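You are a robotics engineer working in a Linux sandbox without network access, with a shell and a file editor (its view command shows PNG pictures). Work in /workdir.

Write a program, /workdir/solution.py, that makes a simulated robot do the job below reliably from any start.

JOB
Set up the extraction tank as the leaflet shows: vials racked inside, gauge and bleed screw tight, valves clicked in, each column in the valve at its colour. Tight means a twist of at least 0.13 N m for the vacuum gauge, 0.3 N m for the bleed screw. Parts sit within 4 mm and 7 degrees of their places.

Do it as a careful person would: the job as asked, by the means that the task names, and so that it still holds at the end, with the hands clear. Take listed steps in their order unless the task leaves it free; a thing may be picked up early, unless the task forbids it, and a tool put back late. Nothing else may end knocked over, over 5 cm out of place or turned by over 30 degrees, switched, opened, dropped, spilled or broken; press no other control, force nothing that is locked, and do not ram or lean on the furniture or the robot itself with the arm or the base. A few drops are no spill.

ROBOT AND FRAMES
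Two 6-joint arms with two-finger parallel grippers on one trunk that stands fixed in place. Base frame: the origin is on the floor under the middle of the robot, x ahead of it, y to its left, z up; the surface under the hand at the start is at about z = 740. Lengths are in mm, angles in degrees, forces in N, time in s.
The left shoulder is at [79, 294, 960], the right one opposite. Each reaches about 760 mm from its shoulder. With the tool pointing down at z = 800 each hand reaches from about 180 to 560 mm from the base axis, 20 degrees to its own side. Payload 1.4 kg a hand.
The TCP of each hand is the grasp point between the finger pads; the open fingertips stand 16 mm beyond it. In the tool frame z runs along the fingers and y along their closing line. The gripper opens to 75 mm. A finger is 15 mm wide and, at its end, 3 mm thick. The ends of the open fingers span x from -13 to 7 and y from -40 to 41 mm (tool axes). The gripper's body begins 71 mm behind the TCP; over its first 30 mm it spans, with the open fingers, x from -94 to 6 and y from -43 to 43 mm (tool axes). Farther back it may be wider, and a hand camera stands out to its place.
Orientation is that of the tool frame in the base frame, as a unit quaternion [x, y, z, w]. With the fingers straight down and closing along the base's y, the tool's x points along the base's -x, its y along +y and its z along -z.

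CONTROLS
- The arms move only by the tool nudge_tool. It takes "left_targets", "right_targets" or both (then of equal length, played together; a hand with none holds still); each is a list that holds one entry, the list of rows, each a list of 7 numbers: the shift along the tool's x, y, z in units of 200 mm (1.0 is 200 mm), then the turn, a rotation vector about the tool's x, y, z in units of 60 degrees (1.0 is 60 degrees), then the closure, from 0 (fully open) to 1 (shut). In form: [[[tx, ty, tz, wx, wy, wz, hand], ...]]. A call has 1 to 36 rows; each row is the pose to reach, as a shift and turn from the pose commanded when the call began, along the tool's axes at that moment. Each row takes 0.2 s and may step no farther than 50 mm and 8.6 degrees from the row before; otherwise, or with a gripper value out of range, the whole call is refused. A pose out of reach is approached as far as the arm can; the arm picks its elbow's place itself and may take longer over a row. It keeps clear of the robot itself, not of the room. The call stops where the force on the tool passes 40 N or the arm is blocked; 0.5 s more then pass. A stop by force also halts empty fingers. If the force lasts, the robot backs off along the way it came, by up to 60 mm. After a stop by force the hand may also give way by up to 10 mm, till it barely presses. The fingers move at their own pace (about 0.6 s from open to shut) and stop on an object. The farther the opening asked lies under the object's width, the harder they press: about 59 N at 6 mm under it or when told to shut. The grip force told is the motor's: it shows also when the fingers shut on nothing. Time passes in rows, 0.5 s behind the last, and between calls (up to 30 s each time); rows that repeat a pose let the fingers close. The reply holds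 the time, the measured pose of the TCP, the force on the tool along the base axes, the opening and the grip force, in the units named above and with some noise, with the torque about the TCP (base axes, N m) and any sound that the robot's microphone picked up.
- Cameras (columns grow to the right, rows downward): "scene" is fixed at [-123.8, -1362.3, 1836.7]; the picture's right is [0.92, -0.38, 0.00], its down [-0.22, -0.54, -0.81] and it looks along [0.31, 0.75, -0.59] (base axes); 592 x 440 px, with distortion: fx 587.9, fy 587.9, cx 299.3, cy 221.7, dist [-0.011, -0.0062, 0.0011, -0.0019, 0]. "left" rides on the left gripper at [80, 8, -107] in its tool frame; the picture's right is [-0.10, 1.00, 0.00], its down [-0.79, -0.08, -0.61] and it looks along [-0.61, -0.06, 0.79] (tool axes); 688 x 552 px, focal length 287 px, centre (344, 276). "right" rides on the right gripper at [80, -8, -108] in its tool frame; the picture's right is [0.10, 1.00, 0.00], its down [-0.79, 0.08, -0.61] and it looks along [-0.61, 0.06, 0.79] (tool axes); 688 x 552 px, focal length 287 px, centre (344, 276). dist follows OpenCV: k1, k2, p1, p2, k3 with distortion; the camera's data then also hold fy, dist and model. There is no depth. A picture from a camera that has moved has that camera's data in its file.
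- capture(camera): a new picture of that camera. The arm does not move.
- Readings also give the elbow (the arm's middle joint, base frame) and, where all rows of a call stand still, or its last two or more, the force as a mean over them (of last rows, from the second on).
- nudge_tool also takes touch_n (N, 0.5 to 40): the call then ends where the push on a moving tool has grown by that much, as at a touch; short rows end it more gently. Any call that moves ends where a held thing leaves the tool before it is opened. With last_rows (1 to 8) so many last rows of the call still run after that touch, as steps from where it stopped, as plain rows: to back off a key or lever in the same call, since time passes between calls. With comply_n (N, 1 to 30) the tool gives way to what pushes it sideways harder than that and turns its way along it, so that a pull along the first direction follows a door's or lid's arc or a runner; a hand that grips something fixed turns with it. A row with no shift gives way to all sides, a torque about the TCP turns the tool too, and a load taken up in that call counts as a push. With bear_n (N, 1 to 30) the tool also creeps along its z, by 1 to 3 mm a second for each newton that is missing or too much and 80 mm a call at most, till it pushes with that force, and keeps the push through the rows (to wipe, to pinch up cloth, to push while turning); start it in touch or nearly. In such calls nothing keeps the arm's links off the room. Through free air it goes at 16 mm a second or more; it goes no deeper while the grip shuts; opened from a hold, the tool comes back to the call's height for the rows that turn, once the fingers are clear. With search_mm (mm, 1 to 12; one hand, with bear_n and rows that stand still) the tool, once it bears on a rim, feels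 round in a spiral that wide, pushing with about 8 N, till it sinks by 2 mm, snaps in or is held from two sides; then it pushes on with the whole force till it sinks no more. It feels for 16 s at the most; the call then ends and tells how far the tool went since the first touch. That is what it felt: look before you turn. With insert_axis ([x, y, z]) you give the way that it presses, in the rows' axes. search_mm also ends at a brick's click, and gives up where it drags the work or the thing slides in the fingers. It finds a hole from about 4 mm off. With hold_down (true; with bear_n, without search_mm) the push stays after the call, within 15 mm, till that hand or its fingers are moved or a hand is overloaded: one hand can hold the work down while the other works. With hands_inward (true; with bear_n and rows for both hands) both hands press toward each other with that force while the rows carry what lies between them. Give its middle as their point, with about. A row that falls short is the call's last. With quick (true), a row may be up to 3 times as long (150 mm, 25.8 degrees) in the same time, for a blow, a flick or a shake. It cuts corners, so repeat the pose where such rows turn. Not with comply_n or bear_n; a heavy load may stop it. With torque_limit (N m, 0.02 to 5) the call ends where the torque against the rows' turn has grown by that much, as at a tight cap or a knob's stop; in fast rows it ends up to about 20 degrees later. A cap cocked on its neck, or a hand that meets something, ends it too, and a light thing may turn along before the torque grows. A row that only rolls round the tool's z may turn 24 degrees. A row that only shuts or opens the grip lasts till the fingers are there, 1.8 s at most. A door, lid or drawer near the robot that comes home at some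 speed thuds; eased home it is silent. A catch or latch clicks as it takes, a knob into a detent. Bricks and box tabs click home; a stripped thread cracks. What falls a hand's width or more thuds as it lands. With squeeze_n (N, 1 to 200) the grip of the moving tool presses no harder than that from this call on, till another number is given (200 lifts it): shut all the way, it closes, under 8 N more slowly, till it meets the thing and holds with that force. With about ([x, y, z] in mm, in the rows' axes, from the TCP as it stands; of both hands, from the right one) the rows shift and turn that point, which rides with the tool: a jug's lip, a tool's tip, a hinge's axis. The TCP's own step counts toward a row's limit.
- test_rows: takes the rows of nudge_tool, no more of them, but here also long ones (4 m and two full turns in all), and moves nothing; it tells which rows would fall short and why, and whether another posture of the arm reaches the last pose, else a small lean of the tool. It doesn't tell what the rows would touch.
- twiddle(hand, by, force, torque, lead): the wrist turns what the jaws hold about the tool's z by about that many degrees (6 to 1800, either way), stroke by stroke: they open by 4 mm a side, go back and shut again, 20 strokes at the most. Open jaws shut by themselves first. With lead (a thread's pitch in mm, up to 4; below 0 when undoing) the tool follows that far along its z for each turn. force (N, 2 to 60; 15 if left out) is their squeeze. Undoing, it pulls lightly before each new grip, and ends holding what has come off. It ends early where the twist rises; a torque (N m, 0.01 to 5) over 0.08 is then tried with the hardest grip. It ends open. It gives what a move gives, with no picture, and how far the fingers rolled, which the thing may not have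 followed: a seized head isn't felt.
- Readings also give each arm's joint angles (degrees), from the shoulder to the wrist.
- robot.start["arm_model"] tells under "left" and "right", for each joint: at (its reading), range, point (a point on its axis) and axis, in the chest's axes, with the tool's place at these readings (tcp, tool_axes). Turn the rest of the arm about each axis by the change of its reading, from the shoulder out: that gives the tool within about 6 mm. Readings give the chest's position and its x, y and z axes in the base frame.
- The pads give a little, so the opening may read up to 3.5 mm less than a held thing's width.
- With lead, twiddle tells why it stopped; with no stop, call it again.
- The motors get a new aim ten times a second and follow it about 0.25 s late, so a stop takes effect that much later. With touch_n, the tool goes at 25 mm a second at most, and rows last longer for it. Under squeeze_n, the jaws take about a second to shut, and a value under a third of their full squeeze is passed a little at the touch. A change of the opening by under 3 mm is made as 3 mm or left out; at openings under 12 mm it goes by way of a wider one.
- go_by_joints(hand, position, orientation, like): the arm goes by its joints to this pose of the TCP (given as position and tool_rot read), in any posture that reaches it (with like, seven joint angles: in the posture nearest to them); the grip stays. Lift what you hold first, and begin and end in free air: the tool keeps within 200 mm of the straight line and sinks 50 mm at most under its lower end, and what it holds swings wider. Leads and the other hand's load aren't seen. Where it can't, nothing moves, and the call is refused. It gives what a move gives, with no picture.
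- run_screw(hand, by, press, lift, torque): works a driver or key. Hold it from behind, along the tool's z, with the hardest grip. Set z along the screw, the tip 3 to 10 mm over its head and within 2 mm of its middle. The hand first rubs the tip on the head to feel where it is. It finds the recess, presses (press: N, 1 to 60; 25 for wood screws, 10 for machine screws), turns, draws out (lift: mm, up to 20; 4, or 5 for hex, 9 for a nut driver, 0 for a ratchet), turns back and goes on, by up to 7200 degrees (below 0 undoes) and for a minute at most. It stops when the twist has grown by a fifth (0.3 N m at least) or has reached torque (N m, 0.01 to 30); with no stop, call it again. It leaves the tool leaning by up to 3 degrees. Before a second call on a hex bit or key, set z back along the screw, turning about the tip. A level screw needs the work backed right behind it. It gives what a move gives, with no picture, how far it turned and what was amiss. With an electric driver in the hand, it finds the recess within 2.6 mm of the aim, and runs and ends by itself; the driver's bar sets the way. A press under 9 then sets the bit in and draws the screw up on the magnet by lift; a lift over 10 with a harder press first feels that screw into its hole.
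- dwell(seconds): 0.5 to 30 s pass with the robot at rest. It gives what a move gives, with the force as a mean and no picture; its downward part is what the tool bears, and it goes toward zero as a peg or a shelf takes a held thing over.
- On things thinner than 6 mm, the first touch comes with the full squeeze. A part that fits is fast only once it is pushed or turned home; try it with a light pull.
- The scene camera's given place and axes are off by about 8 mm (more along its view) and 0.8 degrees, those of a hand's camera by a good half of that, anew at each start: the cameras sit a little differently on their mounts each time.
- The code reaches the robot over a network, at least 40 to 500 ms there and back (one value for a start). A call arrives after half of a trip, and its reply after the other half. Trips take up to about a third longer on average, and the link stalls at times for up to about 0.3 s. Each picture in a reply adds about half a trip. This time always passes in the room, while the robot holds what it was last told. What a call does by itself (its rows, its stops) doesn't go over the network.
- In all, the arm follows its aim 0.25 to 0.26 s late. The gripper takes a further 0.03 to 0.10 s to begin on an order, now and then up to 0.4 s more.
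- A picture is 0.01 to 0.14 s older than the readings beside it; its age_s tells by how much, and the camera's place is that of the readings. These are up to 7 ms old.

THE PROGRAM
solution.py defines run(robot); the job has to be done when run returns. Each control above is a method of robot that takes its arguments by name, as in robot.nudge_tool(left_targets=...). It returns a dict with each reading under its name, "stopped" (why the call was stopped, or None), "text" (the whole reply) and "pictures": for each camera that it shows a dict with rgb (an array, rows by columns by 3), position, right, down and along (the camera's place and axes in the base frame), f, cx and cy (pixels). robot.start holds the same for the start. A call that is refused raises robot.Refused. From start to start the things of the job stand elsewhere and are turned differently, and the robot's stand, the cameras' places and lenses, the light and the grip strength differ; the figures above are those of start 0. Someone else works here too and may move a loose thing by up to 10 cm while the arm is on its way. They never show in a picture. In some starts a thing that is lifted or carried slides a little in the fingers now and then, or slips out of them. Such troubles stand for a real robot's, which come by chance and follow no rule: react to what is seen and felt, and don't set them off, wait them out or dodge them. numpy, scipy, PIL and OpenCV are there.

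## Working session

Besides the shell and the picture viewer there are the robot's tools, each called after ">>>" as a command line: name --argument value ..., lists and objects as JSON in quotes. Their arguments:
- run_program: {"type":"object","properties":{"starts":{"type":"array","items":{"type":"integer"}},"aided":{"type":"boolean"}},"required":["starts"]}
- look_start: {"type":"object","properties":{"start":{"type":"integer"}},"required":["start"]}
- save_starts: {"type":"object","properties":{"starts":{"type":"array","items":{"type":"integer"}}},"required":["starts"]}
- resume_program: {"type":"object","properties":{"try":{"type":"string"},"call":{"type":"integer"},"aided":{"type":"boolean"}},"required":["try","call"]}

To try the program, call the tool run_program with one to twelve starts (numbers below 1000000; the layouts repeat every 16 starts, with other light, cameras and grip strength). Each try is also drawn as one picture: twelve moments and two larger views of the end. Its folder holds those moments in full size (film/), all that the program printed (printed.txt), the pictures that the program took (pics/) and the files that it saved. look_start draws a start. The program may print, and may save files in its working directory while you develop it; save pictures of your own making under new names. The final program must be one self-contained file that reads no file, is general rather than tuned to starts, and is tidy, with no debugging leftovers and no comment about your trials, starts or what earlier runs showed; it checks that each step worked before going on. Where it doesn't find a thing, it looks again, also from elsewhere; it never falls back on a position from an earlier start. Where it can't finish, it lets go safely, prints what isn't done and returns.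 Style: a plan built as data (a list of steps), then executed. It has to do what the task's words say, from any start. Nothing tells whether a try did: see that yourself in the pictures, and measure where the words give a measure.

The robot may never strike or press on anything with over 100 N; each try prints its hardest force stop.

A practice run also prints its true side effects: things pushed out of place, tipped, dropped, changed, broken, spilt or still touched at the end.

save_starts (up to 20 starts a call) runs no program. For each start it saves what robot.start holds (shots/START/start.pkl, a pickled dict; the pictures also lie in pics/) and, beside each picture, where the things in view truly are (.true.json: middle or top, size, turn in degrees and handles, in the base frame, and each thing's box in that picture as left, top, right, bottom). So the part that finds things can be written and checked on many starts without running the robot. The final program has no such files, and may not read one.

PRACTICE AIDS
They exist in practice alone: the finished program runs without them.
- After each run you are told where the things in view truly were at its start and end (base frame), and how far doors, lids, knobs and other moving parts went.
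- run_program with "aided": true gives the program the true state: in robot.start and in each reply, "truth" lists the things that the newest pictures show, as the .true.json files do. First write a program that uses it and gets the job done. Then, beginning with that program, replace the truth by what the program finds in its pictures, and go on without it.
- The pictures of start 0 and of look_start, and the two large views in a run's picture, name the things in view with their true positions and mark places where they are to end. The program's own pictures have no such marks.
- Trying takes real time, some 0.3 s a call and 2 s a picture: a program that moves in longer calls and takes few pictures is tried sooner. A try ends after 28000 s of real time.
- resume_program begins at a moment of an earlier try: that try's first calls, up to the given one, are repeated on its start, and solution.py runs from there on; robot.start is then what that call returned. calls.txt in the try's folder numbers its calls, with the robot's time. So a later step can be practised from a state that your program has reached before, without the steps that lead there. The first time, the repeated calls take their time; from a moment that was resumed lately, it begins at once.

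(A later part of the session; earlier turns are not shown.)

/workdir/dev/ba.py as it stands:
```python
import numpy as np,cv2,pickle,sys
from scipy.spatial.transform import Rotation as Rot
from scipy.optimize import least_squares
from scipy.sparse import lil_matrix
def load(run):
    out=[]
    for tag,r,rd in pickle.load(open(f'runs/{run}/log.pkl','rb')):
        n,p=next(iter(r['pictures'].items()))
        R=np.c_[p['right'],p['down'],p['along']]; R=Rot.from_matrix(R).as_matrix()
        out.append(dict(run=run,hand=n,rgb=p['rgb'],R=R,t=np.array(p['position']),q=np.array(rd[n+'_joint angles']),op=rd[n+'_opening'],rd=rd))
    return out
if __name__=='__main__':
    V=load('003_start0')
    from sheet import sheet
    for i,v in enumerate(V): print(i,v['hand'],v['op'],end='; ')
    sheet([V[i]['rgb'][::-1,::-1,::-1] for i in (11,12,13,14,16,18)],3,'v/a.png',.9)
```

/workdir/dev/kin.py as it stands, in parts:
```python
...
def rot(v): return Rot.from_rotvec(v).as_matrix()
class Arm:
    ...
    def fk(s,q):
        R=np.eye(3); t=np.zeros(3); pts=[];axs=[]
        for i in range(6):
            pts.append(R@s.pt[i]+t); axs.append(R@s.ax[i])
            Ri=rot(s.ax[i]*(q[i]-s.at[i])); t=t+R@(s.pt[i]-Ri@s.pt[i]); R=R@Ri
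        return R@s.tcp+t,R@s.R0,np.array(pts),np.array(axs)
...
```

View /workdir/v/a.png

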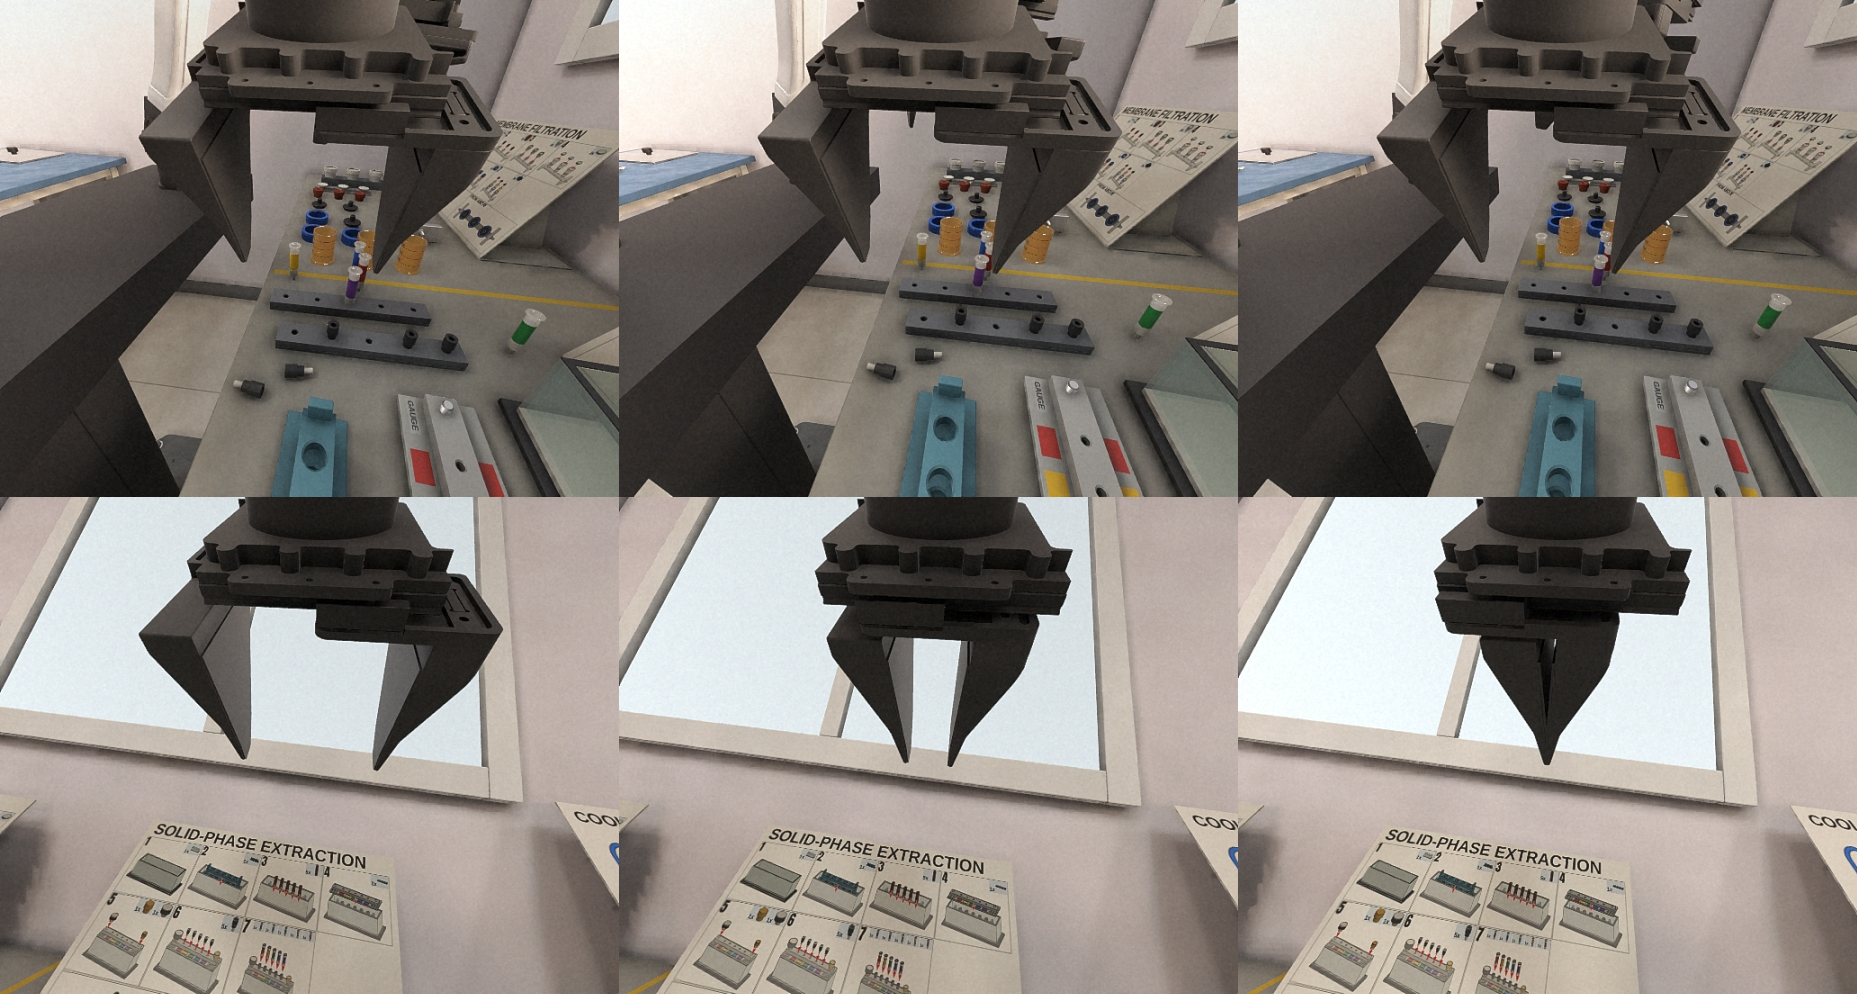

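```bash
cd /workdir; cat >> dev/ba.py <<'EOF'
EOF
cat > dev/ba2.py <<'EOF'
import sys; sys.path.insert(0,'dev')
from ba import *
np.set_printoptions(precision=2,suppress=True,linewidth=170)
F,C=287.,np.array([344.,276.])
def masks(V):
    M={}
    for v in V:
        if v['t'][2]>1000 and v['R'][2,2]>0.1 and v['t'][0]>350:
            g=cv2.GaussianBlur(v['rgb'].mean(2),(0,0),1.5); m=(g<np.percentile(g[400:520,300:400],90)*0+90).astype(np.uint8); m[:235]=0
            n,l=cv2.connectedComponents(m); m=(l==l[540,344]).astype(np.uint8)
            M[v['hand'],round(v['op']/75)if v['op']>70 or v['op']<1 else -1]=cv2.dilate(m,np.ones((31,31)))
    return M
def run(runs):
    V=sum((load(r) for r in runs),[]); M=masks(load('003_start0'))
    V=[v for v in V if (v['op']>70 or v['op']<1) and not(v['R'][2,2]>0.1)]
    sift=cv2.SIFT_create(contrastThreshold=0.015,nOctaveLayers=4)
    for v in V:
        g=cv2.cvtColor(v['rgb'],cv2.COLOR_RGB2GRAY); g=cv2.GaussianBlur(g,(0,0),.6); g=cv2.normalize(g,None,0,255,cv2.NORM_MINMAX)
        k,d=sift.detectAndCompute(g,1-M[v['hand'],round(v['op']/75)])
        v['uv']=np.array([p.pt for p in k])+.25; d=np.sqrt(d/d.sum(1,keepdims=True)); v['d']=d
    par={}
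    def find(a):
        while par.setdefault(a,a)!=a: a=par[a]
        return a
    K=np.array([[F,0,344],[0,F,276],[0,0,1]])
    for i,a in enumerate(V):
        for j in range(i):
            b=V[j]; S=a['d']@b['d'].T; o=np.argsort(-S,1)[:,:2]; r=np.arange(len(S))
            d1=np.sqrt(np.maximum(2-2*S[r,o[:,0]],0)); d2=np.sqrt(2-2*S[r,o[:,1]]); ok=(d1<.8*d2)&(S.argmax(0)[o[:,0]]==r)
            ia,ib=r[ok],o[ok,0]
            if len(ia)<15: continue
            ra=np.c_[(a['uv'][ia]-C)/F,np.ones(len(ia))]@a['R'].T; rb=np.c_[(b['uv'][ib]-C)/F,np.ones(len(ia))]@b['R'].T
            n=np.cross(rb,b['t']-a['t']); e=np.abs((ra*n).sum(1))/np.linalg.norm(n,axis=1)/np.linalg.norm(ra,axis=1)
            ia,ib=ia[e<.12],ib[e<.12]
            if len(ia)<15: continue
            E,inl=cv2.findEssentialMat(a['uv'][ia],b['uv'][ib],K,cv2.RANSAC,.999,.8)
            if inl is None or inl.sum()<15: continue
            for x,y in zip(ia[inl[:,0]>0],ib[inl[:,0]>0]): par[find((i,x))]=find((j,y))
    T={}
    for a in list(par): T.setdefault(find(a),[]).append(a)
    T=[t for t in T.values() if len(t)>=3 and len({i for i,_ in t})==len(t)]
    X=[];obs=[]
    for t in T:
        A=np.zeros((3,3));b=np.zeros(3)
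        for i,k in t:
            d=V[i]['R']@np.r_[(V[i]['uv'][k]-C)/F,1]; d/=np.linalg.norm(d); P=np.eye(3)-np.outer(d,d); A+=P;b+=P@V[i]['t']
        if np.linalg.eigvalsh(A)[0]<.02: continue
        x=np.linalg.solve(A,b)
        if min(((x-V[i]['t'])@V[i]['R'][:,2]) for i,k in t)<40: continue
        for i,k in t: obs.append((i,len(X),*V[i]['uv'][k]))
        X.append(x)
    X=np.array(X);obs=np.array(obs); print(len(V),'views',len(X),'pts',len(obs),'obs')
    R=np.array([v['R'] for v in V]); t=np.array([v['t'] for v in V]); R0=R.copy(); t0=t.copy(); n=len(V)
    ci=obs[:,0].astype(int); pi=obs[:,1].astype(int); uv=obs[:,2:]
    for it in range(60):
        d=X[pi]-t[ci]; c=np.einsum('nji,nj->ni',R[ci],d); z=np.maximum(c[:,2:],10); r=uv-(c[:,:2]/z*F+C)
        s=max(.5,20*.8**it); w=1/(1+(r**2).sum(1)/s**2)
        Jp=np.zeros((len(c),2,3)); Jp[:,0,0]=Jp[:,1,1]=F/z[:,0]; Jp[:,:,2]=-F*c[:,:2]/z**2
        JX=Jp@R[ci].transpose(0,2,1); Jc=np.concatenate([-JX,np.cross(JX,d[:,None,:])],2)
        Hc=np.zeros((n,6,6));gc=np.zeros((n,6));Hx=np.tile(np.eye(3)*1e-4,(len(X),1,1));gx=np.zeros((len(X),3));B=np.zeros((n,6,len(X),3))
        np.add.at(Hc,ci,w[:,None,None]*Jc.transpose(0,2,1)@Jc);np.add.at(gc,ci,w[:,None]*np.einsum('nij,ni->nj',Jc,r))
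        np.add.at(Hx,pi,w[:,None,None]*JX.transpose(0,2,1)@JX);np.add.at(gx,pi,w[:,None]*np.einsum('nij,ni->nj',JX,r))
        B[ci,:,pi,:]=w[:,None,None]*Jc.transpose(0,2,1)@JX
        pw=np.array([1/30**2]*3+[1/.15**2]*3)
        Hc+=np.diag(pw); gc+=pw*np.c_[t0-t,Rot.from_matrix(R0@R.transpose(0,2,1)).as_rotvec()]
        Hi=np.linalg.inv(Hx); BH=np.einsum('capi,pij->capj',B,Hi).reshape(6*n,-1); Bf=B.reshape(6*n,-1)
        from scipy.linalg import block_diag
        S=block_diag(*Hc)-BH@Bf.T; dc=np.linalg.solve(S,gc.ravel()-BH@gx.ravel())
        X+=np.einsum('pij,pj->pi',Hi,gx-(Bf.T@dc).reshape(-1,3)); dc=dc.reshape(n,6); t+=dc[:,:3]; R=Rot.from_rotvec(dc[:,3:]).as_matrix()@R
    e=np.linalg.norm(r,axis=1); print('median',np.median(e),(e<1.5).mean())
    for i,v in enumerate(V):
        v['Rt'],v['tt']=R[i],t[i]; v['ninl']=((ci==i)&(e<1.5)).sum(); v.pop('d')
        print(i,v['hand'],v['ninl'],v['t'],'q',v['q'][[0,1,3,4,5,6]].round(),'dt',t[i]-t0[i],'dR',np.degrees(Rot.from_matrix(R[i]@R0[i].T).as_rotvec()))
    return V,X
if __name__=='__main__':
    V,X=run(['002_start0','003_start0']); pickle.dump((V,X),open('dev/ba0.pkl','wb'))
EOF
time python3 dev/ba2.py
```

```text
Traceback (most recent call last):
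  File "/workdir/dev/ba2.py", line 76, in <module>
    V,X=run(['002_start0','003_start0']); pickle.dump((V,X),open('dev/ba0.pkl','wb'))
        ~~~^^^^^^^^^^^^^^^^^^^^^^^^^^^^^
  File "/workdir/dev/ba2.py", line 19, in run
    k,d=sift.detectAndCompute(g,1-M[v['hand'],round(v['op']/75)])
                                  ~^^^^^^^^^^^^^^^^^^^^^^^^^^^^^
KeyError: ('left', 1)

real	0m1.580s
user	0m1.835s
sys	0m0.384s
```

```bash
cd /workdir; sed -i "s/v\['t'\]\[0\]>350/v['t'][0]>300/" dev/ba2.py; time python3 dev/ba2.py
```

```text
37 views 1538 pts 7038 obs
median 0.21387519665652377 0.8780903665814151
0 right 265 [ 343.7 -128.9 1025.8] q [ 29.   9.  97.  29. 111.  20.] dt [ -9.63  -2.08 -10.51] dR [-3.03 -0.83  0.16]
1 right 145 [ 466.4 -132.   956. ] q [ 20.  51.  51.  49. 100.  17.] dt [-10.16  -0.89  -2.07] dR [-2.83 -0.7   0.66]
2 right 83 [ 392.9 -136.4  941.5] q [21. 55. 57. 67. 90. 20.] dt [-5.73 -2.95  2.61] dR [-2.24 -1.1   1.45]
3 right 178 [355.6 -39.1 898.9] q [ 34.  48.  72.  44. 100.  32.] dt [-4.66 -5.32 -2.83] dR [-2.76 -1.28  1.1 ]
4 right 79 [ 356.9 -226.1  900.6] q [ 12.  32. 100.  30.  94.  11.] dt [-7.12  0.45 -2.11] dR [-2.42 -0.7   1.08]
5 right 29 [ 272.  -148.9  953.5] q [ 25.  28. 101.  51.  91.  25.] dt [-3.39 -2.22 -1.38] dR [-2.25 -1.52  1.57]
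6 right 157 [ 226.5 -148.7  903.5] q [ 33.   7. 130.  18. 105.  29.] dt [-4.35 -3.48 -7.09] dR [-2.87 -1.24  0.65]
7 right 161 [ 285.7 -346.6  933.7] q [ -7.  12. 119.  28.  88.  -6.] dt [-7.61  3.7  -2.52] dR [-1.87 -0.21  0.99]
8 right 289 [ 366.7 -456.4  905.9] q [-20.  36.  92.  33.  84. -19.] dt [-7.72  7.23  0.21] dR [-1.35  0.2   1.01]
9 right 24 [ 346.5 -458.7  807.2] q [-25.  29. 127. -23.  72. -17.] dt [-5.72  9.71 -6.42] dR [-1.42  0.38 -0.24]
10 left 490 [287.5 206.6 939.3] q [ 17.  14. 115.  31.  95.  16.] dt [ 7.96 -0.93  6.52] dR [0.61 1.55 1.81]
11 left 25 [241.1  27.7 902.7] q [42. 41. 92. 47. 90. 42.] dt [18.46  1.26  1.67] dR [4.3  0.54 2.06]
12 right 161 [ 297.2 -126.9 1068.2] q [26. 30. 71. 78. 90. 27.] dt [-8.83 -1.55 -2.4 ] dR [-2.19 -1.57  1.72]
13 right 174 [ 367.4 -126.  1037. ] q [23. 42. 55. 74. 93. 23.] dt [-10.44  -1.13  -0.36] dR [-2.31 -1.04  1.47]
14 right 227 [ 458.2 -155.1 1022.7] q [17. 60. 19. 76. 97. 16.] dt [-16.39  -1.52  -6.63] dR [-2.72  0.09  0.97]
15 right 300 [ 372.2 -104.1  990.1] q [32. 48. 54. 68. 91.  3.] dt [-4.15 -7.83  0.57] dR [-2.58 -1.57  1.09]
16 right 65 [ 376.5 -393.5 1001.3] q [  1.  29.  88.  64.  90. -49.] dt [-1.06 -0.8   4.17] dR [-1.33 -0.54  1.69]
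17 right 187 [ 368.8 -427.4  988.7] q [-15.  42.  69.  68.  90. -16.] dt [-7.39  5.29  3.42] dR [-1.01 -0.19  1.79]
18 right 167 [ 396.2 -420.6  975.8] q [-19.  42.  67.  58.  90.   0.] dt [-10.19   9.43   0.79] dR [-1.1   0.48  1.4 ]
19 right 37 [ 325.  -461.5 1005.2] q [ -8.   6. 118.  57.  89. -87.] dt [ 3.73 -2.61  0.94] dR [-0.83 -0.16  1.46]
20 right 27 [ 349.1 -328.9  987.6] q [ 19.   6. 122.  53.  90. -81.] dt [ 5.03 -2.15  4.17] dR [-2.04 -1.5   1.4 ]
21 right 134 [340.3 -94.3 980. ] q [18. 28. 94. 57. 90. 67.] dt [-7.53  5.87 -2.4 ] dR [-2.   -1.02  1.76]
22 right 196 [ 218.7 -157.2  910.5] q [ 34.  -3. 137.  12. 111.  29.] dt [ -3.67  -3.19 -10.41] dR [-2.96 -1.34  0.18]
23 right 67 [ 335.8 -151.7 1014.8] q [ 41.  14.  96.  53.  72. -45.] dt [  5.3  -11.23  -0.54] dR [-2.41 -2.55  0.66]
24 right 78 [ 336.1 -165.7 1013.2] q [ 40.  13.  97.  54.  72. -47.] dt [ 4.27 -8.51 -0.96] dR [-2.49 -2.43  1.07]
25 right 78 [ 336.  -165.7 1013.1] q [ 40.  13.  97.  54.  72. -47.] dt [ 3.92 -8.17 -1.4 ] dR [-2.5  -2.54  1.03]
26 left 448 [ 295.1  206.9 1068.6] q [16. 23. 82. 76. 90. 16.] dt [ 9.42 -4.32  7.45] dR [1.37 1.2  1.72]
27 left 560 [ 367.8  204.6 1034.4] q [14. 34. 68. 69. 92. 14.] dt [ 6.16 -4.41  9.55] dR [0.77 1.65 1.68]
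28 left 433 [ 459.   160.  1028.5] q [17. 60. 18. 77. 97. 15.] dt [-12.04   3.85 -13.5 ] dR [2.04 6.75 1.75]
29 left 28 [374.9 317.8 988.6] q [  9.  30.  86.  59.  85. -31.] dt [14.93 -7.52 17.92] dR [0.41 1.28 1.74]
30 left 121 [338.4 141.6 994.6] q [ 36.  32.  79.  58.  87. -14.] dt [7.66 2.82 9.37] dR [2.3  1.62 1.98]
31 left 190 [302.5   5.2 998.2] q [47. 42. 59. 59. 95. 16.] dt [8.86 7.53 4.58] dR [2.55 0.91 1.79]
32 left 198 [363.7 -27.6 947.9] q [45. 50. 54. 43. 98. 13.] dt [4.91 8.05 3.05] dR [2.18 1.38 1.37]
33 left 60 [ 247.6  -22.1 1002.4] q [46. 44. 63. 74. 90. 46.] dt [15.    4.48  0.75] dR [ 3.2  -0.34  1.81]
34 left 5 [331.9 181.1 966.8] q [ 42.  25. 102.  54.  90. -47.] dt [ 0.56 10.92  4.61] dR [ 1.46 -0.04  2.19]
35 left 3 [259.2 204.9 988.4] q [  4.  12. 115.  54.  90.  43.] dt [ 7.15 -0.71 -3.25] dR [ 0.96 -1.42  0.2 ]
36 left 311 [ 217.9  207.9 1105.3] q [19.  7. 94. 80. 90. 20.] dt [10.55 -2.78  2.95] dR [1.48 0.82 2.04]
real	1m3.051s
user	1m50.036s
sys	0m3.039s
```

```bash
cd /workdir; cat > dev/fitk.py <<'EOF'
import sys; sys.path.insert(0,'dev')
from kin import *
np.set_printoptions(precision=2,suppress=True,linewidth=170)
V,X=pickle.load(open('dev/ba0.pkl','rb'))
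d=pickle.load(open('shots/0/start.pkl','rb'))
A={h:Arm(d['arm_model'][h]) for h in ('left','right')}
V=[v for i,v in enumerate(V) if v['ninl']>55 and i not in (28,)]
for v in V:
    h=v['hand']; q=np.radians(v['q'][J]); p,R,pts,axs=A[h].fk(q)
    pr=np.array(v['rd'][h+'_position']); Rr=Rot.from_quat(v['rd'][h+'_tool_rot']).as_matrix()
    v['pts'],v['axs']=pts,axs
    com=[(pts[1]+pts[2])/2,(pts[2]+pts[3])/2,(pts[3]+pts[4])/2,pts[4],pts[5]+R[:,2]*30]; m=[1.5,1.0,.45,.4,.7]
    v['tau']=np.array([sum(m[i]*np.cross(com[i]-pts[j],[0,0,-9.81e-3])@axs[j] for i in range(max(j-1,0),5)) for j in range(6)])
    if v is V[0] or v is V[5] or v is V[-1]: print(h,'fk-read',p-pr,np.degrees(Rot.from_matrix(R@Rr.T).as_rotvec()),'cam in tool',R.T@(v['t']-p),np.degrees(Rot.from_matrix(R.T@v['R']).as_rotvec()),v['tau'])
def res(x,show=False,mode=0):
    out=[]
    for v in V:
        y=x[7:25] if v['hand']=='left' else x[25:43]
        dq=np.radians(y[:6]+y[6:12]*v['tau'])
        R=np.eye(3);t=np.zeros(3)
        for i in range(6):
            Ri=rot(v['axs'][i]*dq[i]); t=t+R@(v['pts'][i]-Ri@v['pts'][i]); R=R@Ri
        tc=R@(v['t']+v['R']@y[12:15])+t; Rc=R@v['R']@rot(np.radians(y[15:18]))
        G=rot(np.radians(x[3:6])); c=np.array([400,0,900]); tt=(1+x[6]/100)*G@(v['tt']-c)+c+x[:3]; Rt=G@v['Rt']
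        e=np.r_[tt-tc,np.degrees(Rot.from_matrix(Rt@Rc.T).as_rotvec())]
        if show: print(v['hand'],v['ninl'],e)
        out.append(e/[1,1,1,.15,.15,.15]*min(1,v['ninl']/150))
    pr=np.r_[[3]*6,[.01,.3,.3,1,1,1],[4]*3,[.5]*3]
    return np.r_[np.concatenate(out),x[7:25]/pr,x[25:43]/pr]
s=least_squares(res,np.zeros(43),loss='soft_l1'); res(s.x,True); print(s.x[:7]); print(s.x[7:25].reshape(3,6)); print(s.x[25:].reshape(3,6))
EOF
python3 dev/fitk.py
```

```text
right fk-read [ 0.08 -0.3  -0.17] [ 0.01  0.06 -0.14] cam in tool [  80.33   -7.37 -108.42] [-30.66 -27.71  81.02] [ 0.    7.61  6.22  1.15 -0.11 -0.  ]
right fk-read [ 0.41 -0.02  0.23] [ 0.03 -0.01 -0.09] cam in tool [  80.49   -7.78 -108.07] [-30.57 -27.66  80.98] [ 0.    6.11  5.02  0.81 -0.11 -0.  ]
left fk-read [ 0.18  0.2  -0.09] [-0.12 -0.01  0.02] cam in tool [  80.98    6.92 -107.51] [-28.46 -31.35  91.78] [0.   6.26 5.28 0.21 0.   0.  ]
right 265 [ 0.46  1.26 -0.79  0.02  0.05  0.12]
right 145 [ 0.52  0.97 -0.25 -0.04 -0.18 -0.  ]
right 83 [ 0.88 -1.66  0.47 -0.06 -0.1  -0.18]
right 178 [ 0.84 -0.79 -0.43  0.08  0.04 -0.06]
right 79 [-0.3   0.06 -1.87 -0.09 -0.17  0.  ]
right 157 [-0.61 -0.2   0.32 -0.    0.1  -0.17]
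right 161 [-0.23 -0.02 -0.12 -0.09 -0.04 -0.02]
right 289 [ 0.08  0.13  0.1  -0.1  -0.05 -0.03]
left 490 [-0.09  0.95  0.32  0.02  0.08  0.1 ]
right 161 [ 0.02  0.16  0.34  0.02 -0.18  0.07]
right 174 [-0.47  0.62  1.35  0.12  0.03  0.07]
right 227 [-4.04 -0.51 -4.44 -0.08  0.56  0.12]
right 300 [ 0.9  -1.09  0.1   0.01 -0.05 -0.27]
right 65 [ 0.48  0.78 -0.36  0.24  0.11 -0.01]
right 187 [ 0.37  0.01  0.5   0.08 -0.11  0.12]
right 167 [ 0.14 -0.01  0.16  0.04  0.2   0.12]
right 134 [-0.39 -0.65  0.51  0.    0.01  0.1 ]
right 196 [-0.04  0.24 -0.59  0.05 -0.03 -0.29]
right 67 [ 0.19 -1.35  1.22 -0.03  0.06 -0.33]
right 78 [-1.15  0.95  0.48 -0.17  0.12 -0.  ]
right 78 [-1.54  1.29  0.05 -0.17  0.02 -0.04]
left 448 [-0.25 -0.35  0.29  0.08 -0.01 -0.13]
left 560 [-0.98  0.15  0.56 -0.04  0.07 -0.14]
left 121 [ 0.12  0.28  0.5  -0.    0.04  0.12]
left 190 [ 1.2   0.22  0.12 -0.03  0.03  0.03]
left 198 [-0.53 -1.05 -0.62 -0.04 -0.07 -0.14]
left 60 [ 1.16 -0.24 -2.03  0.06 -0.14 -0.06]
left 311 [ 0.6  -0.23 -0.61 -0.02 -0.11  0.19]
[-16.22   6.97  -0.43  -0.11   2.22   1.65   1.7 ]
[[-0.98 -0.84  1.18  3.4   0.67  2.3 ]
 [-0.    0.07 -0.04  0.72  0.12  0.  ]
 [ 1.95  4.98 -4.59 -0.47 -0.35 -0.55]]
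[[ 1.82 -0.31  0.53  1.16  1.58 -1.49]
 [ 0.    0.06 -0.09  0.71  0.92 -0.  ]
 [ 0.09 -5.22 -9.11  0.01 -0.04 -0.07]]
```

```bash
cd /workdir; cat >> dev/fitk.py <<'EOF'
x=s.x; G=rot(np.radians(x[3:6])); c=np.array([400,0,900])
V,X=pickle.load(open('dev/ba0.pkl','rb'))
for v in V: v['tt']=(1+x[6]/100)*G@(v['tt']-c)+c+x[:3]; v['Rt']=G@v['Rt']
pickle.dump(V,open('dev/ba0b.pkl','wb'))
EOF
python3 dev/fitk.py >/dev/null; cat > dev/zoom.py <<'EOF'
import cv2,numpy as np
def zoom(rgb,x0,y0,x1,y1,s=4,grid=20,gain=1.0):
    """crop in flipped-picture coordinates"""
    im=cv2.resize(np.ascontiguousarray(rgb[::-1,::-1,::-1][y0:y1,x0:x1]),None,fx=s,fy=s,interpolation=cv2.INTER_CUBIC)
    im=np.clip(im*gain,0,255).astype(np.uint8)
    if grid:
        for x in range((x0//grid+1)*grid,x1,grid):
            X=int((x-x0+.5)*s); cv2.line(im,(X,0),(X,6),(0,255,255)); cv2.putText(im,str(x),(X-12,18),0,.35,(0,255,255))
        for y in range((y0//grid+1)*grid,y1,grid):
            Y=int((y-y0+.5)*s); cv2.line(im,(0,Y),(6,Y),(0,255,255)); cv2.putText(im,str(y),(8,Y+4),0,.35,(0,255,255))
    return im
EOF
python3 -c "
import sys; sys.path.insert(0,'dev')
from zoom import *; import pickle
V=pickle.load(open('dev/ba0b.pkl','rb'))
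a=zoom(V[2]['rgb'],110,250,550,480,3.5,gain=1.3); b=zoom(V[6]['rgb'],100,280,540,520,3.5,gain=1.5)
cv2.imwrite('v/a.png',np.vstack([a,b]))
"
```

```text
(no output)
```

View /workdir/v/a.png

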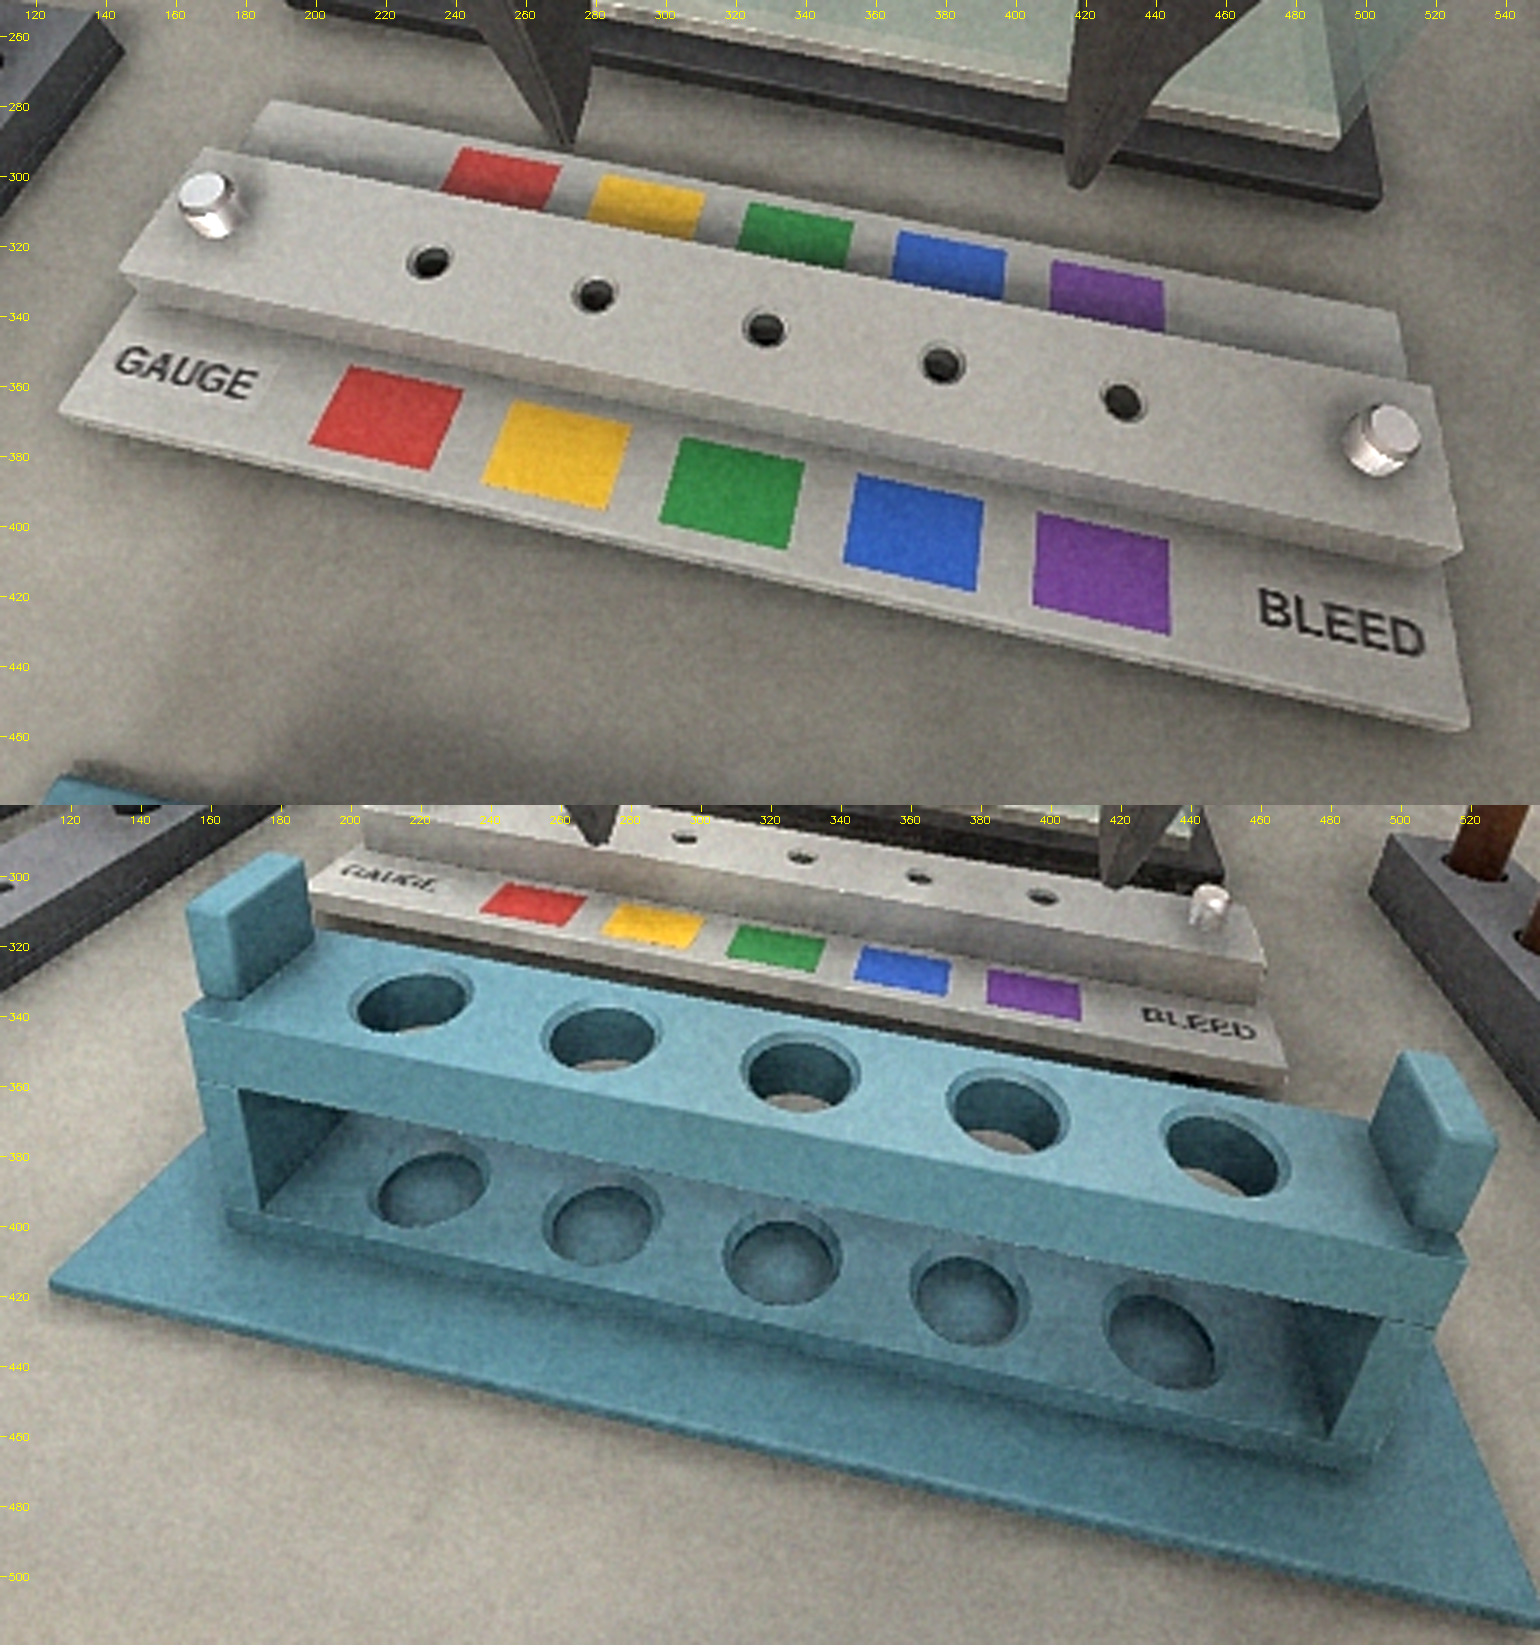

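```bash
cd /workdir; cat > dev/pick.py <<'EOF'
import numpy as np,pickle
from scipy.optimize import least_squares
from scipy.spatial.transform import Rotation as Rot
np.set_printoptions(precision=2,suppress=True,linewidth=170)
def uv(X,Y,x0,y0,s,oy=0): return np.array([687-(x0+X/s-.5),551-(y0+(Y-oy)/s-.5)])
def fit(V,obs,dims,obj):
    names=list(dims); views=sorted({o[0] for o in obs})
    Ro=Rot.from_euler('z',obj[2],degrees=True).as_matrix(); to=np.array([obj[0],obj[1],740])
    def res(x):
        D=dict(zip(names,x)); out=[]
        for i,p,e in obs:
            k=len(names)+6*views.index(i); R=Rot.from_rotvec(x[k+3:k+6]).as_matrix()@V[i]['Rt']; t=V[i]['tt']+x[k:k+3]
            c=R.T@(Ro@np.array(eval(e,{},D),float)+to-t); out+=list(c[:2]/c[2]*287+[343.5,275.5]-p)
        return np.r_[out,(x[len(names):].reshape(-1,6)/[30,30,30,.1,.1,.1]).ravel(),(x[:len(names)]-list(dims.values()))/30]
    s=least_squares(res,np.r_[list(dims.values()),np.zeros(6*len(views))],loss='soft_l1',f_scale=.5)
    print({n:round(float(v),2) for n,v in zip(names,s.x)},'rms',np.sqrt(np.mean(s.fun**2)))
    print(s.x[len(names):].reshape(-1,6)*[1,1,1,57,57,57])
if __name__=='__main__':
    V=pickle.load(open('dev/ba0b.pkl','rb'))
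    a=lambda X,Y,e:(2,uv(X,Y,110,250,3.5),e); b=lambda X,Y,e:(6,uv(X,Y,100,280,3.5,805),e)
    obs=[a(60,410,'-130,-39,zp'),a(270,100,'-130,39,zp'),a(1397,312,'130,39,zp'),a(1470,722,'130,-39,zp'),
    a(120,267,'-bl,-bw,zb'),a(205,148,'-bl,bw,zb'),a(1432,387,'bl,bw,zb'),a(1464,549,'bl,-bw,zb'),a(143,299,'-bl,-bw,zp'),a(1440,568,'bl,-bw,zp'),
    a(350,366,'-2*p-w,-y0,zp'),a(463,388,'-2*p+w,-y0,zp'),a(430,471,'-2*p+w,-y1,zp'),a(310,444,'-2*p-w,-y1,zp'),
    a(1037,511,'2*p-w,-y0,zp'),a(1170,538,'2*p+w,-y0,zp'),a(1171,635,'2*p+w,-y1,zp'),a(1032,605,'2*p-w,-y1,zp'),
    a(462,147,'-2*p-w,y1,zp'),a(563,165,'-2*p+w,y1,zp'),a(1052,260,'2*p-w,y1,zp'),a(1163,279,'2*p+w,y1,zp'),
    a(205,190,'-s,0,37'),a(1390,430,'s,0,37'),
    b(310,890,'-130,-39,zp'),b(1287,1068,'130,-39,zp'),b(1283,1085,'130,-39,zq'),b(1266,965,'bl,-bw,zb'),b(1258,1004,'bl,-bw,zp'),b(1210,893,'s,0,37'),
    b(512,883,'-2*p-w,-y0,zp'),b(587,894,'-2*p+w,-y0,zp'),b(566,926,'-2*p+w,-y1,zp'),b(481,911,'-2*p-w,-y1,zp'),
    b(988,968,'2*p-w,-y0,zp'),b(1080,982,'2*p+w,-y0,zp'),b(1081,1021,'2*p+w,-y1,zp'),b(986,1003,'2*p-w,-y1,zp')]
    obs+=[a(*c,f'{k-2}*p,0,zb') for k,c in enumerate([(430,262),(595,295),(766,329),(942,365),(1123,402)])]
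    obs+=[b(*c,f'{k-1}*p,0,zb') for k,c in enumerate([(684,838),(801,857),(919,877),(1043,896)])]
    fit(V,obs,dict(zp=14,zq=8,zb=28,bl=122,bw=15,p=30,w=11,y0=18,y1=36,s=110),(470,-125,-93))
    obs=[b(50,1280,'-121,-30,z0'),b(1545,1622,'121,-30,z0'),b(186,1014,'-l,-w,z3'),b(1466,1250,'l,-w,z3'),b(200,1080,'-l,-w,z2'),b(1437,1328,'l,-w,z2'),b(240,1090,'-li,-w,z2'),b(1380,1318,'li,-w,z2'),
    b(262,1212,'-li,-w,z1'),b(1328,1435,'li,-w,z1'),b(228,1208,'-l,-w,z1'),b(232,1228,'-l,-w,z0'),
    b(186,905,'-t1,-tw,70'),b(216,912,'-t0,-tw,70'),b(272,853,'-t1,tw,70'),b(302,858,'-t0,tw,70'),b(1455,1135,'t0,-tw,70'),b(1498,1140,'t1,-tw,70'),b(1403,1052,'t0,tw,70'),b(1447,1055,'t1,tw,70')]
    obs+=[b(*c,f'{k-2}*p,0,z3') for k,c in enumerate([(411,1001),(601,1037),(800,1075),(1007,1112),(1225,1155)])]
    obs+=[b(*c,f'{k-2}*p,0,z1') for k,c in enumerate([(430,1188),(601,1222),(782,1258),(968,1298),(1162,1338)])]
    fit(V,obs,dict(z0=3,z1=8,z2=40,z3=52,l=95,li=87,w=15,p=30,t0=88,t1=94,tw=12),(350,-142,-93))
EOF
python3 dev/pick.py; python3 -c "
import sys; sys.path.insert(0,'dev')
from zoom import *; import pickle
V=pickle.load(open('dev/ba0b.pkl','rb'))
a=zoom(V[1]['rgb'],0,280,640,552,2.5,gain=1.6); b=zoom(V[14]['rgb'],130,290,530,500,4,gain=1.4)
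cv2.imwrite('v/a.png',np.vstack([a,b]))
"
```

```text
{'zp': 14.06, 'zq': 8.74, 'zb': 26.81, 'bl': 127.15, 'bw': 14.72, 'p': 34.3, 'w': 12.08, 'y0': 19.14, 'y1': 35.31, 's': 112.41} rms 0.560798496604262
[[ 9.29 -5.84  2.73  0.25 -0.64 -0.95]
 [14.21 -9.2   7.53  0.95  1.2   0.1 ]]
{'z0': 3.16, 'z1': 8.76, 'z2': 36.99, 'z3': 51.27, 'l': 100.85, 'li': 93.4, 'w': 12.82, 'p': 34.44, 't0': 94.25, 't1': 100.08, 'tw': 9.8} rms 0.49196144087021093
[[ 9.41 -1.47 -1.32  0.24 -1.04 -1.37]]
```

View /workdir/v/a.png

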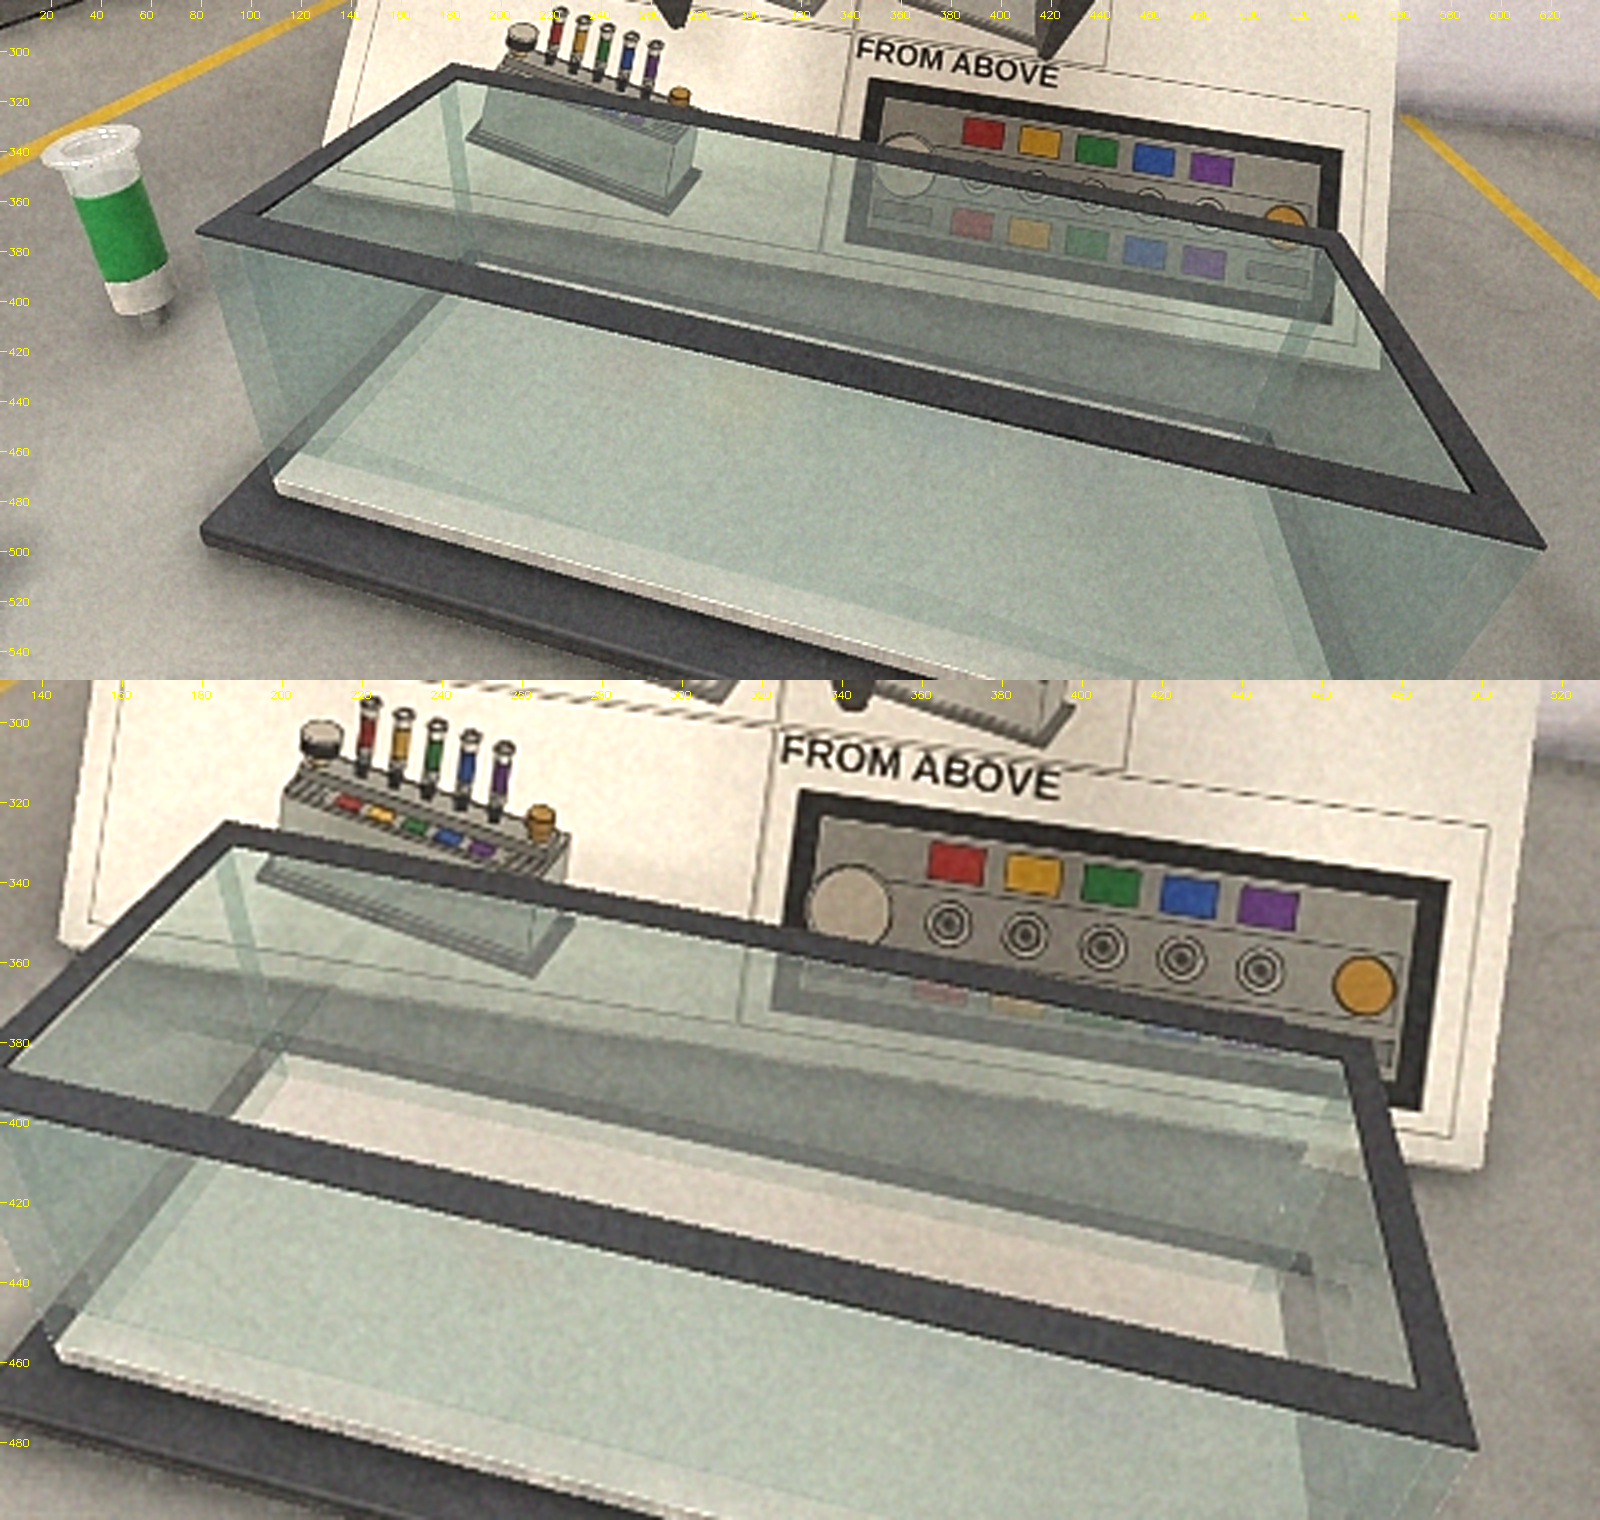

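```bash
cd /workdir; cat > dev/base1.py <<'EOF'
import numpy as np, pickle, time, json, os
from scipy.spatial.transform import Rotation as Rot
def rot(v): return Rot.from_rotvec(v).as_matrix()
def rvec(R): return Rot.from_matrix(R).as_rotvec()
DOWN=np.diag([-1.,1,-1])
def toolR(yaw,pitch): return rot([0,0,np.radians(yaw)])@rot([0,-np.radians(pitch),0])@DOWN
np.set_printoptions(precision=1,suppress=True,linewidth=150)
LOG=open('log.txt','w'); REC=[]
def say(*a): print(*a,file=LOG,flush=True)
class Hand:
    def __init__(s,robot,name):
        s.robot=robot; s.n=name; s.r=robot.start; s.cp,s.cR=s.pose(); s.cR=DOWN; s.g=0.; s.log=[]
    def pose(s): return np.array(s.r[s.n+'_position']),Rot.from_quat(s.r[s.n+'_tool_rot']).as_matrix()
    def move(s,p=None,R=None,g=None,step=35,astep=8,hold=0,tag='',**kw):
        p=s.cp if p is None else np.array(p,float); R=s.cR if R is None else R; g=s.g if g is None else g
        d=s.cR.T@(p-s.cp); w=np.degrees(rvec(s.cR.T@R))
        n=int(max(1,np.ceil(np.linalg.norm(d)/step),np.ceil(np.linalg.norm(w)/astep)))
        rows=[[*(d*k/n/200),*(w*k/n/60),g] for k in range(1,n+1)]
        rows+= [rows[-1]]*hold
        t=time.time()
        s.r=s.robot.nudge_tool(**{s.n+'_targets':[[[float(x) for x in r] for r in rows]]},**kw)
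        s.cp,s.cR,s.g=p,R,g
        a,b=s.pose(); r=s.r
        REC.append(dict(tag=tag,hand=s.n,cp=p,cR=R,r={k:v for k,v in r.items() if k not in('pictures','truth')}))
        say(tag,s.n,p,'err',a-p,np.degrees(rvec(b@R.T)),'F',r[s.n+'_contact_force'],r[s.n+'_ft_torque'],'op',r[s.n+'_opening'],r[s.n+'_grip_force'],'stop',r['stopped'],'t',r['clock'],round(time.time()-t,2),[l for l in r['text'].split('\n') if not l.startswith(('left','right','chest','clock'))] or '')
        return s.r
    def snap(s,tag=''):
        r=s.robot.capture(camera=s.n)
        s.log.append((tag,r,{k:v for k,v in s.r.items() if k!='pictures'}))
        return r
def which(robot):
    P={0:344.3,1:262.8,2:262.5,3:297.3,4:264.0,5:315.9,6:331.9,7:314.3,8:278.4,9:328.0,10:318.0}
    S={0:-123.8,1:343.5,2:180.3,3:-171.7,4:141.2,5:171.1,6:-85.6,7:166.2,8:221.7,9:230.7,10:51.,11:19.2,12:-40.2,13:57.6,14:71.9,15:260.1}
    return min(S,key=lambda k:abs(S[k]-robot.start['pictures']['scene']['position'][0]))
EOF
cat dev/base1.py > solution.py; cat >> solution.py <<'EOF'
def run(robot):
    R=Hand(robot,'right'); L=Hand(robot,'left'); k=which(robot); say(os.getcwd(),k)
    if k==0:
        R.move([330,-450,950],g=1); R.move([330,-450,850],hold=2)
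        for ax in range(3):
            for d in [2]*6+[-2]*10:
                R.move(R.cp+np.eye(3)[ax]*d,tag='step')
        for i in range(3): R.move(hold=5,tag='wait')
        R.move([330,-450,775]); 
        for z in (760,750,740,730,715,700,685,670): R.move([330,-450,z],step=5,tag='press')
        for d in ((10,0),(20,0),(0,0),(0,10),(0,20),(0,0)): R.move([330+d[0],-450+d[1],700],step=5,tag='press')
        R.move([330,-450,800])
    if k==2:
        R.move([420,-150,950],toolR(0,20),g=.4); R.move([492,-145,880]);R.move([492,-145,822],step=10); R.snap()
        R.move(g=1,hold=3); R.snap()
        for i in range(6): R.move(R.cp+[-5,0,0],step=5,tag='drag')
        R.snap()
        for i in range(8): R.move(R.cp+[5,0,0],step=5,tag='drag')
        R.move([492,-145,822]); 
        for i in range(5): R.move(R.cp+[0,0,8],step=5,tag='lift')
        R.snap(); R.move([492,-145,822],step=5);R.move(g=.4,hold=2); R.move([480,-150,900]); R.snap()
    if k==10:
        R.move([520,-206,950],toolR(0,35),g=.4); R.move([606,-206,880]);R.move([606,-206,822],step=10); R.snap()
        R.move(g=1,hold=3); R.snap()
        for i in range(9): R.move(R.cp+[-10,0,0],step=5,tag='drag')
        R.snap(); R.move(R.pose()[0]);R.move(g=.4,hold=2); R.move(R.cp+[0,0,80]); R.snap()
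    if k==3:
        R.move([360,-120,960],toolR(75,45),g=1)
        for g in (1,.7,0):
            for yaw,p in ((0,0),(-60,0),(60,0),(90,0)):
                L.move([400,90,900],toolR(yaw,p),g=g); L.snap('own') if yaw==0 else None
                R.r=L.r; R.snap('other')
    pickle.dump(R.log+L.log,open('log.pkl','wb')); pickle.dump(REC,open('rec.pkl','wb'))
EOF
```

```text
(no output)
```

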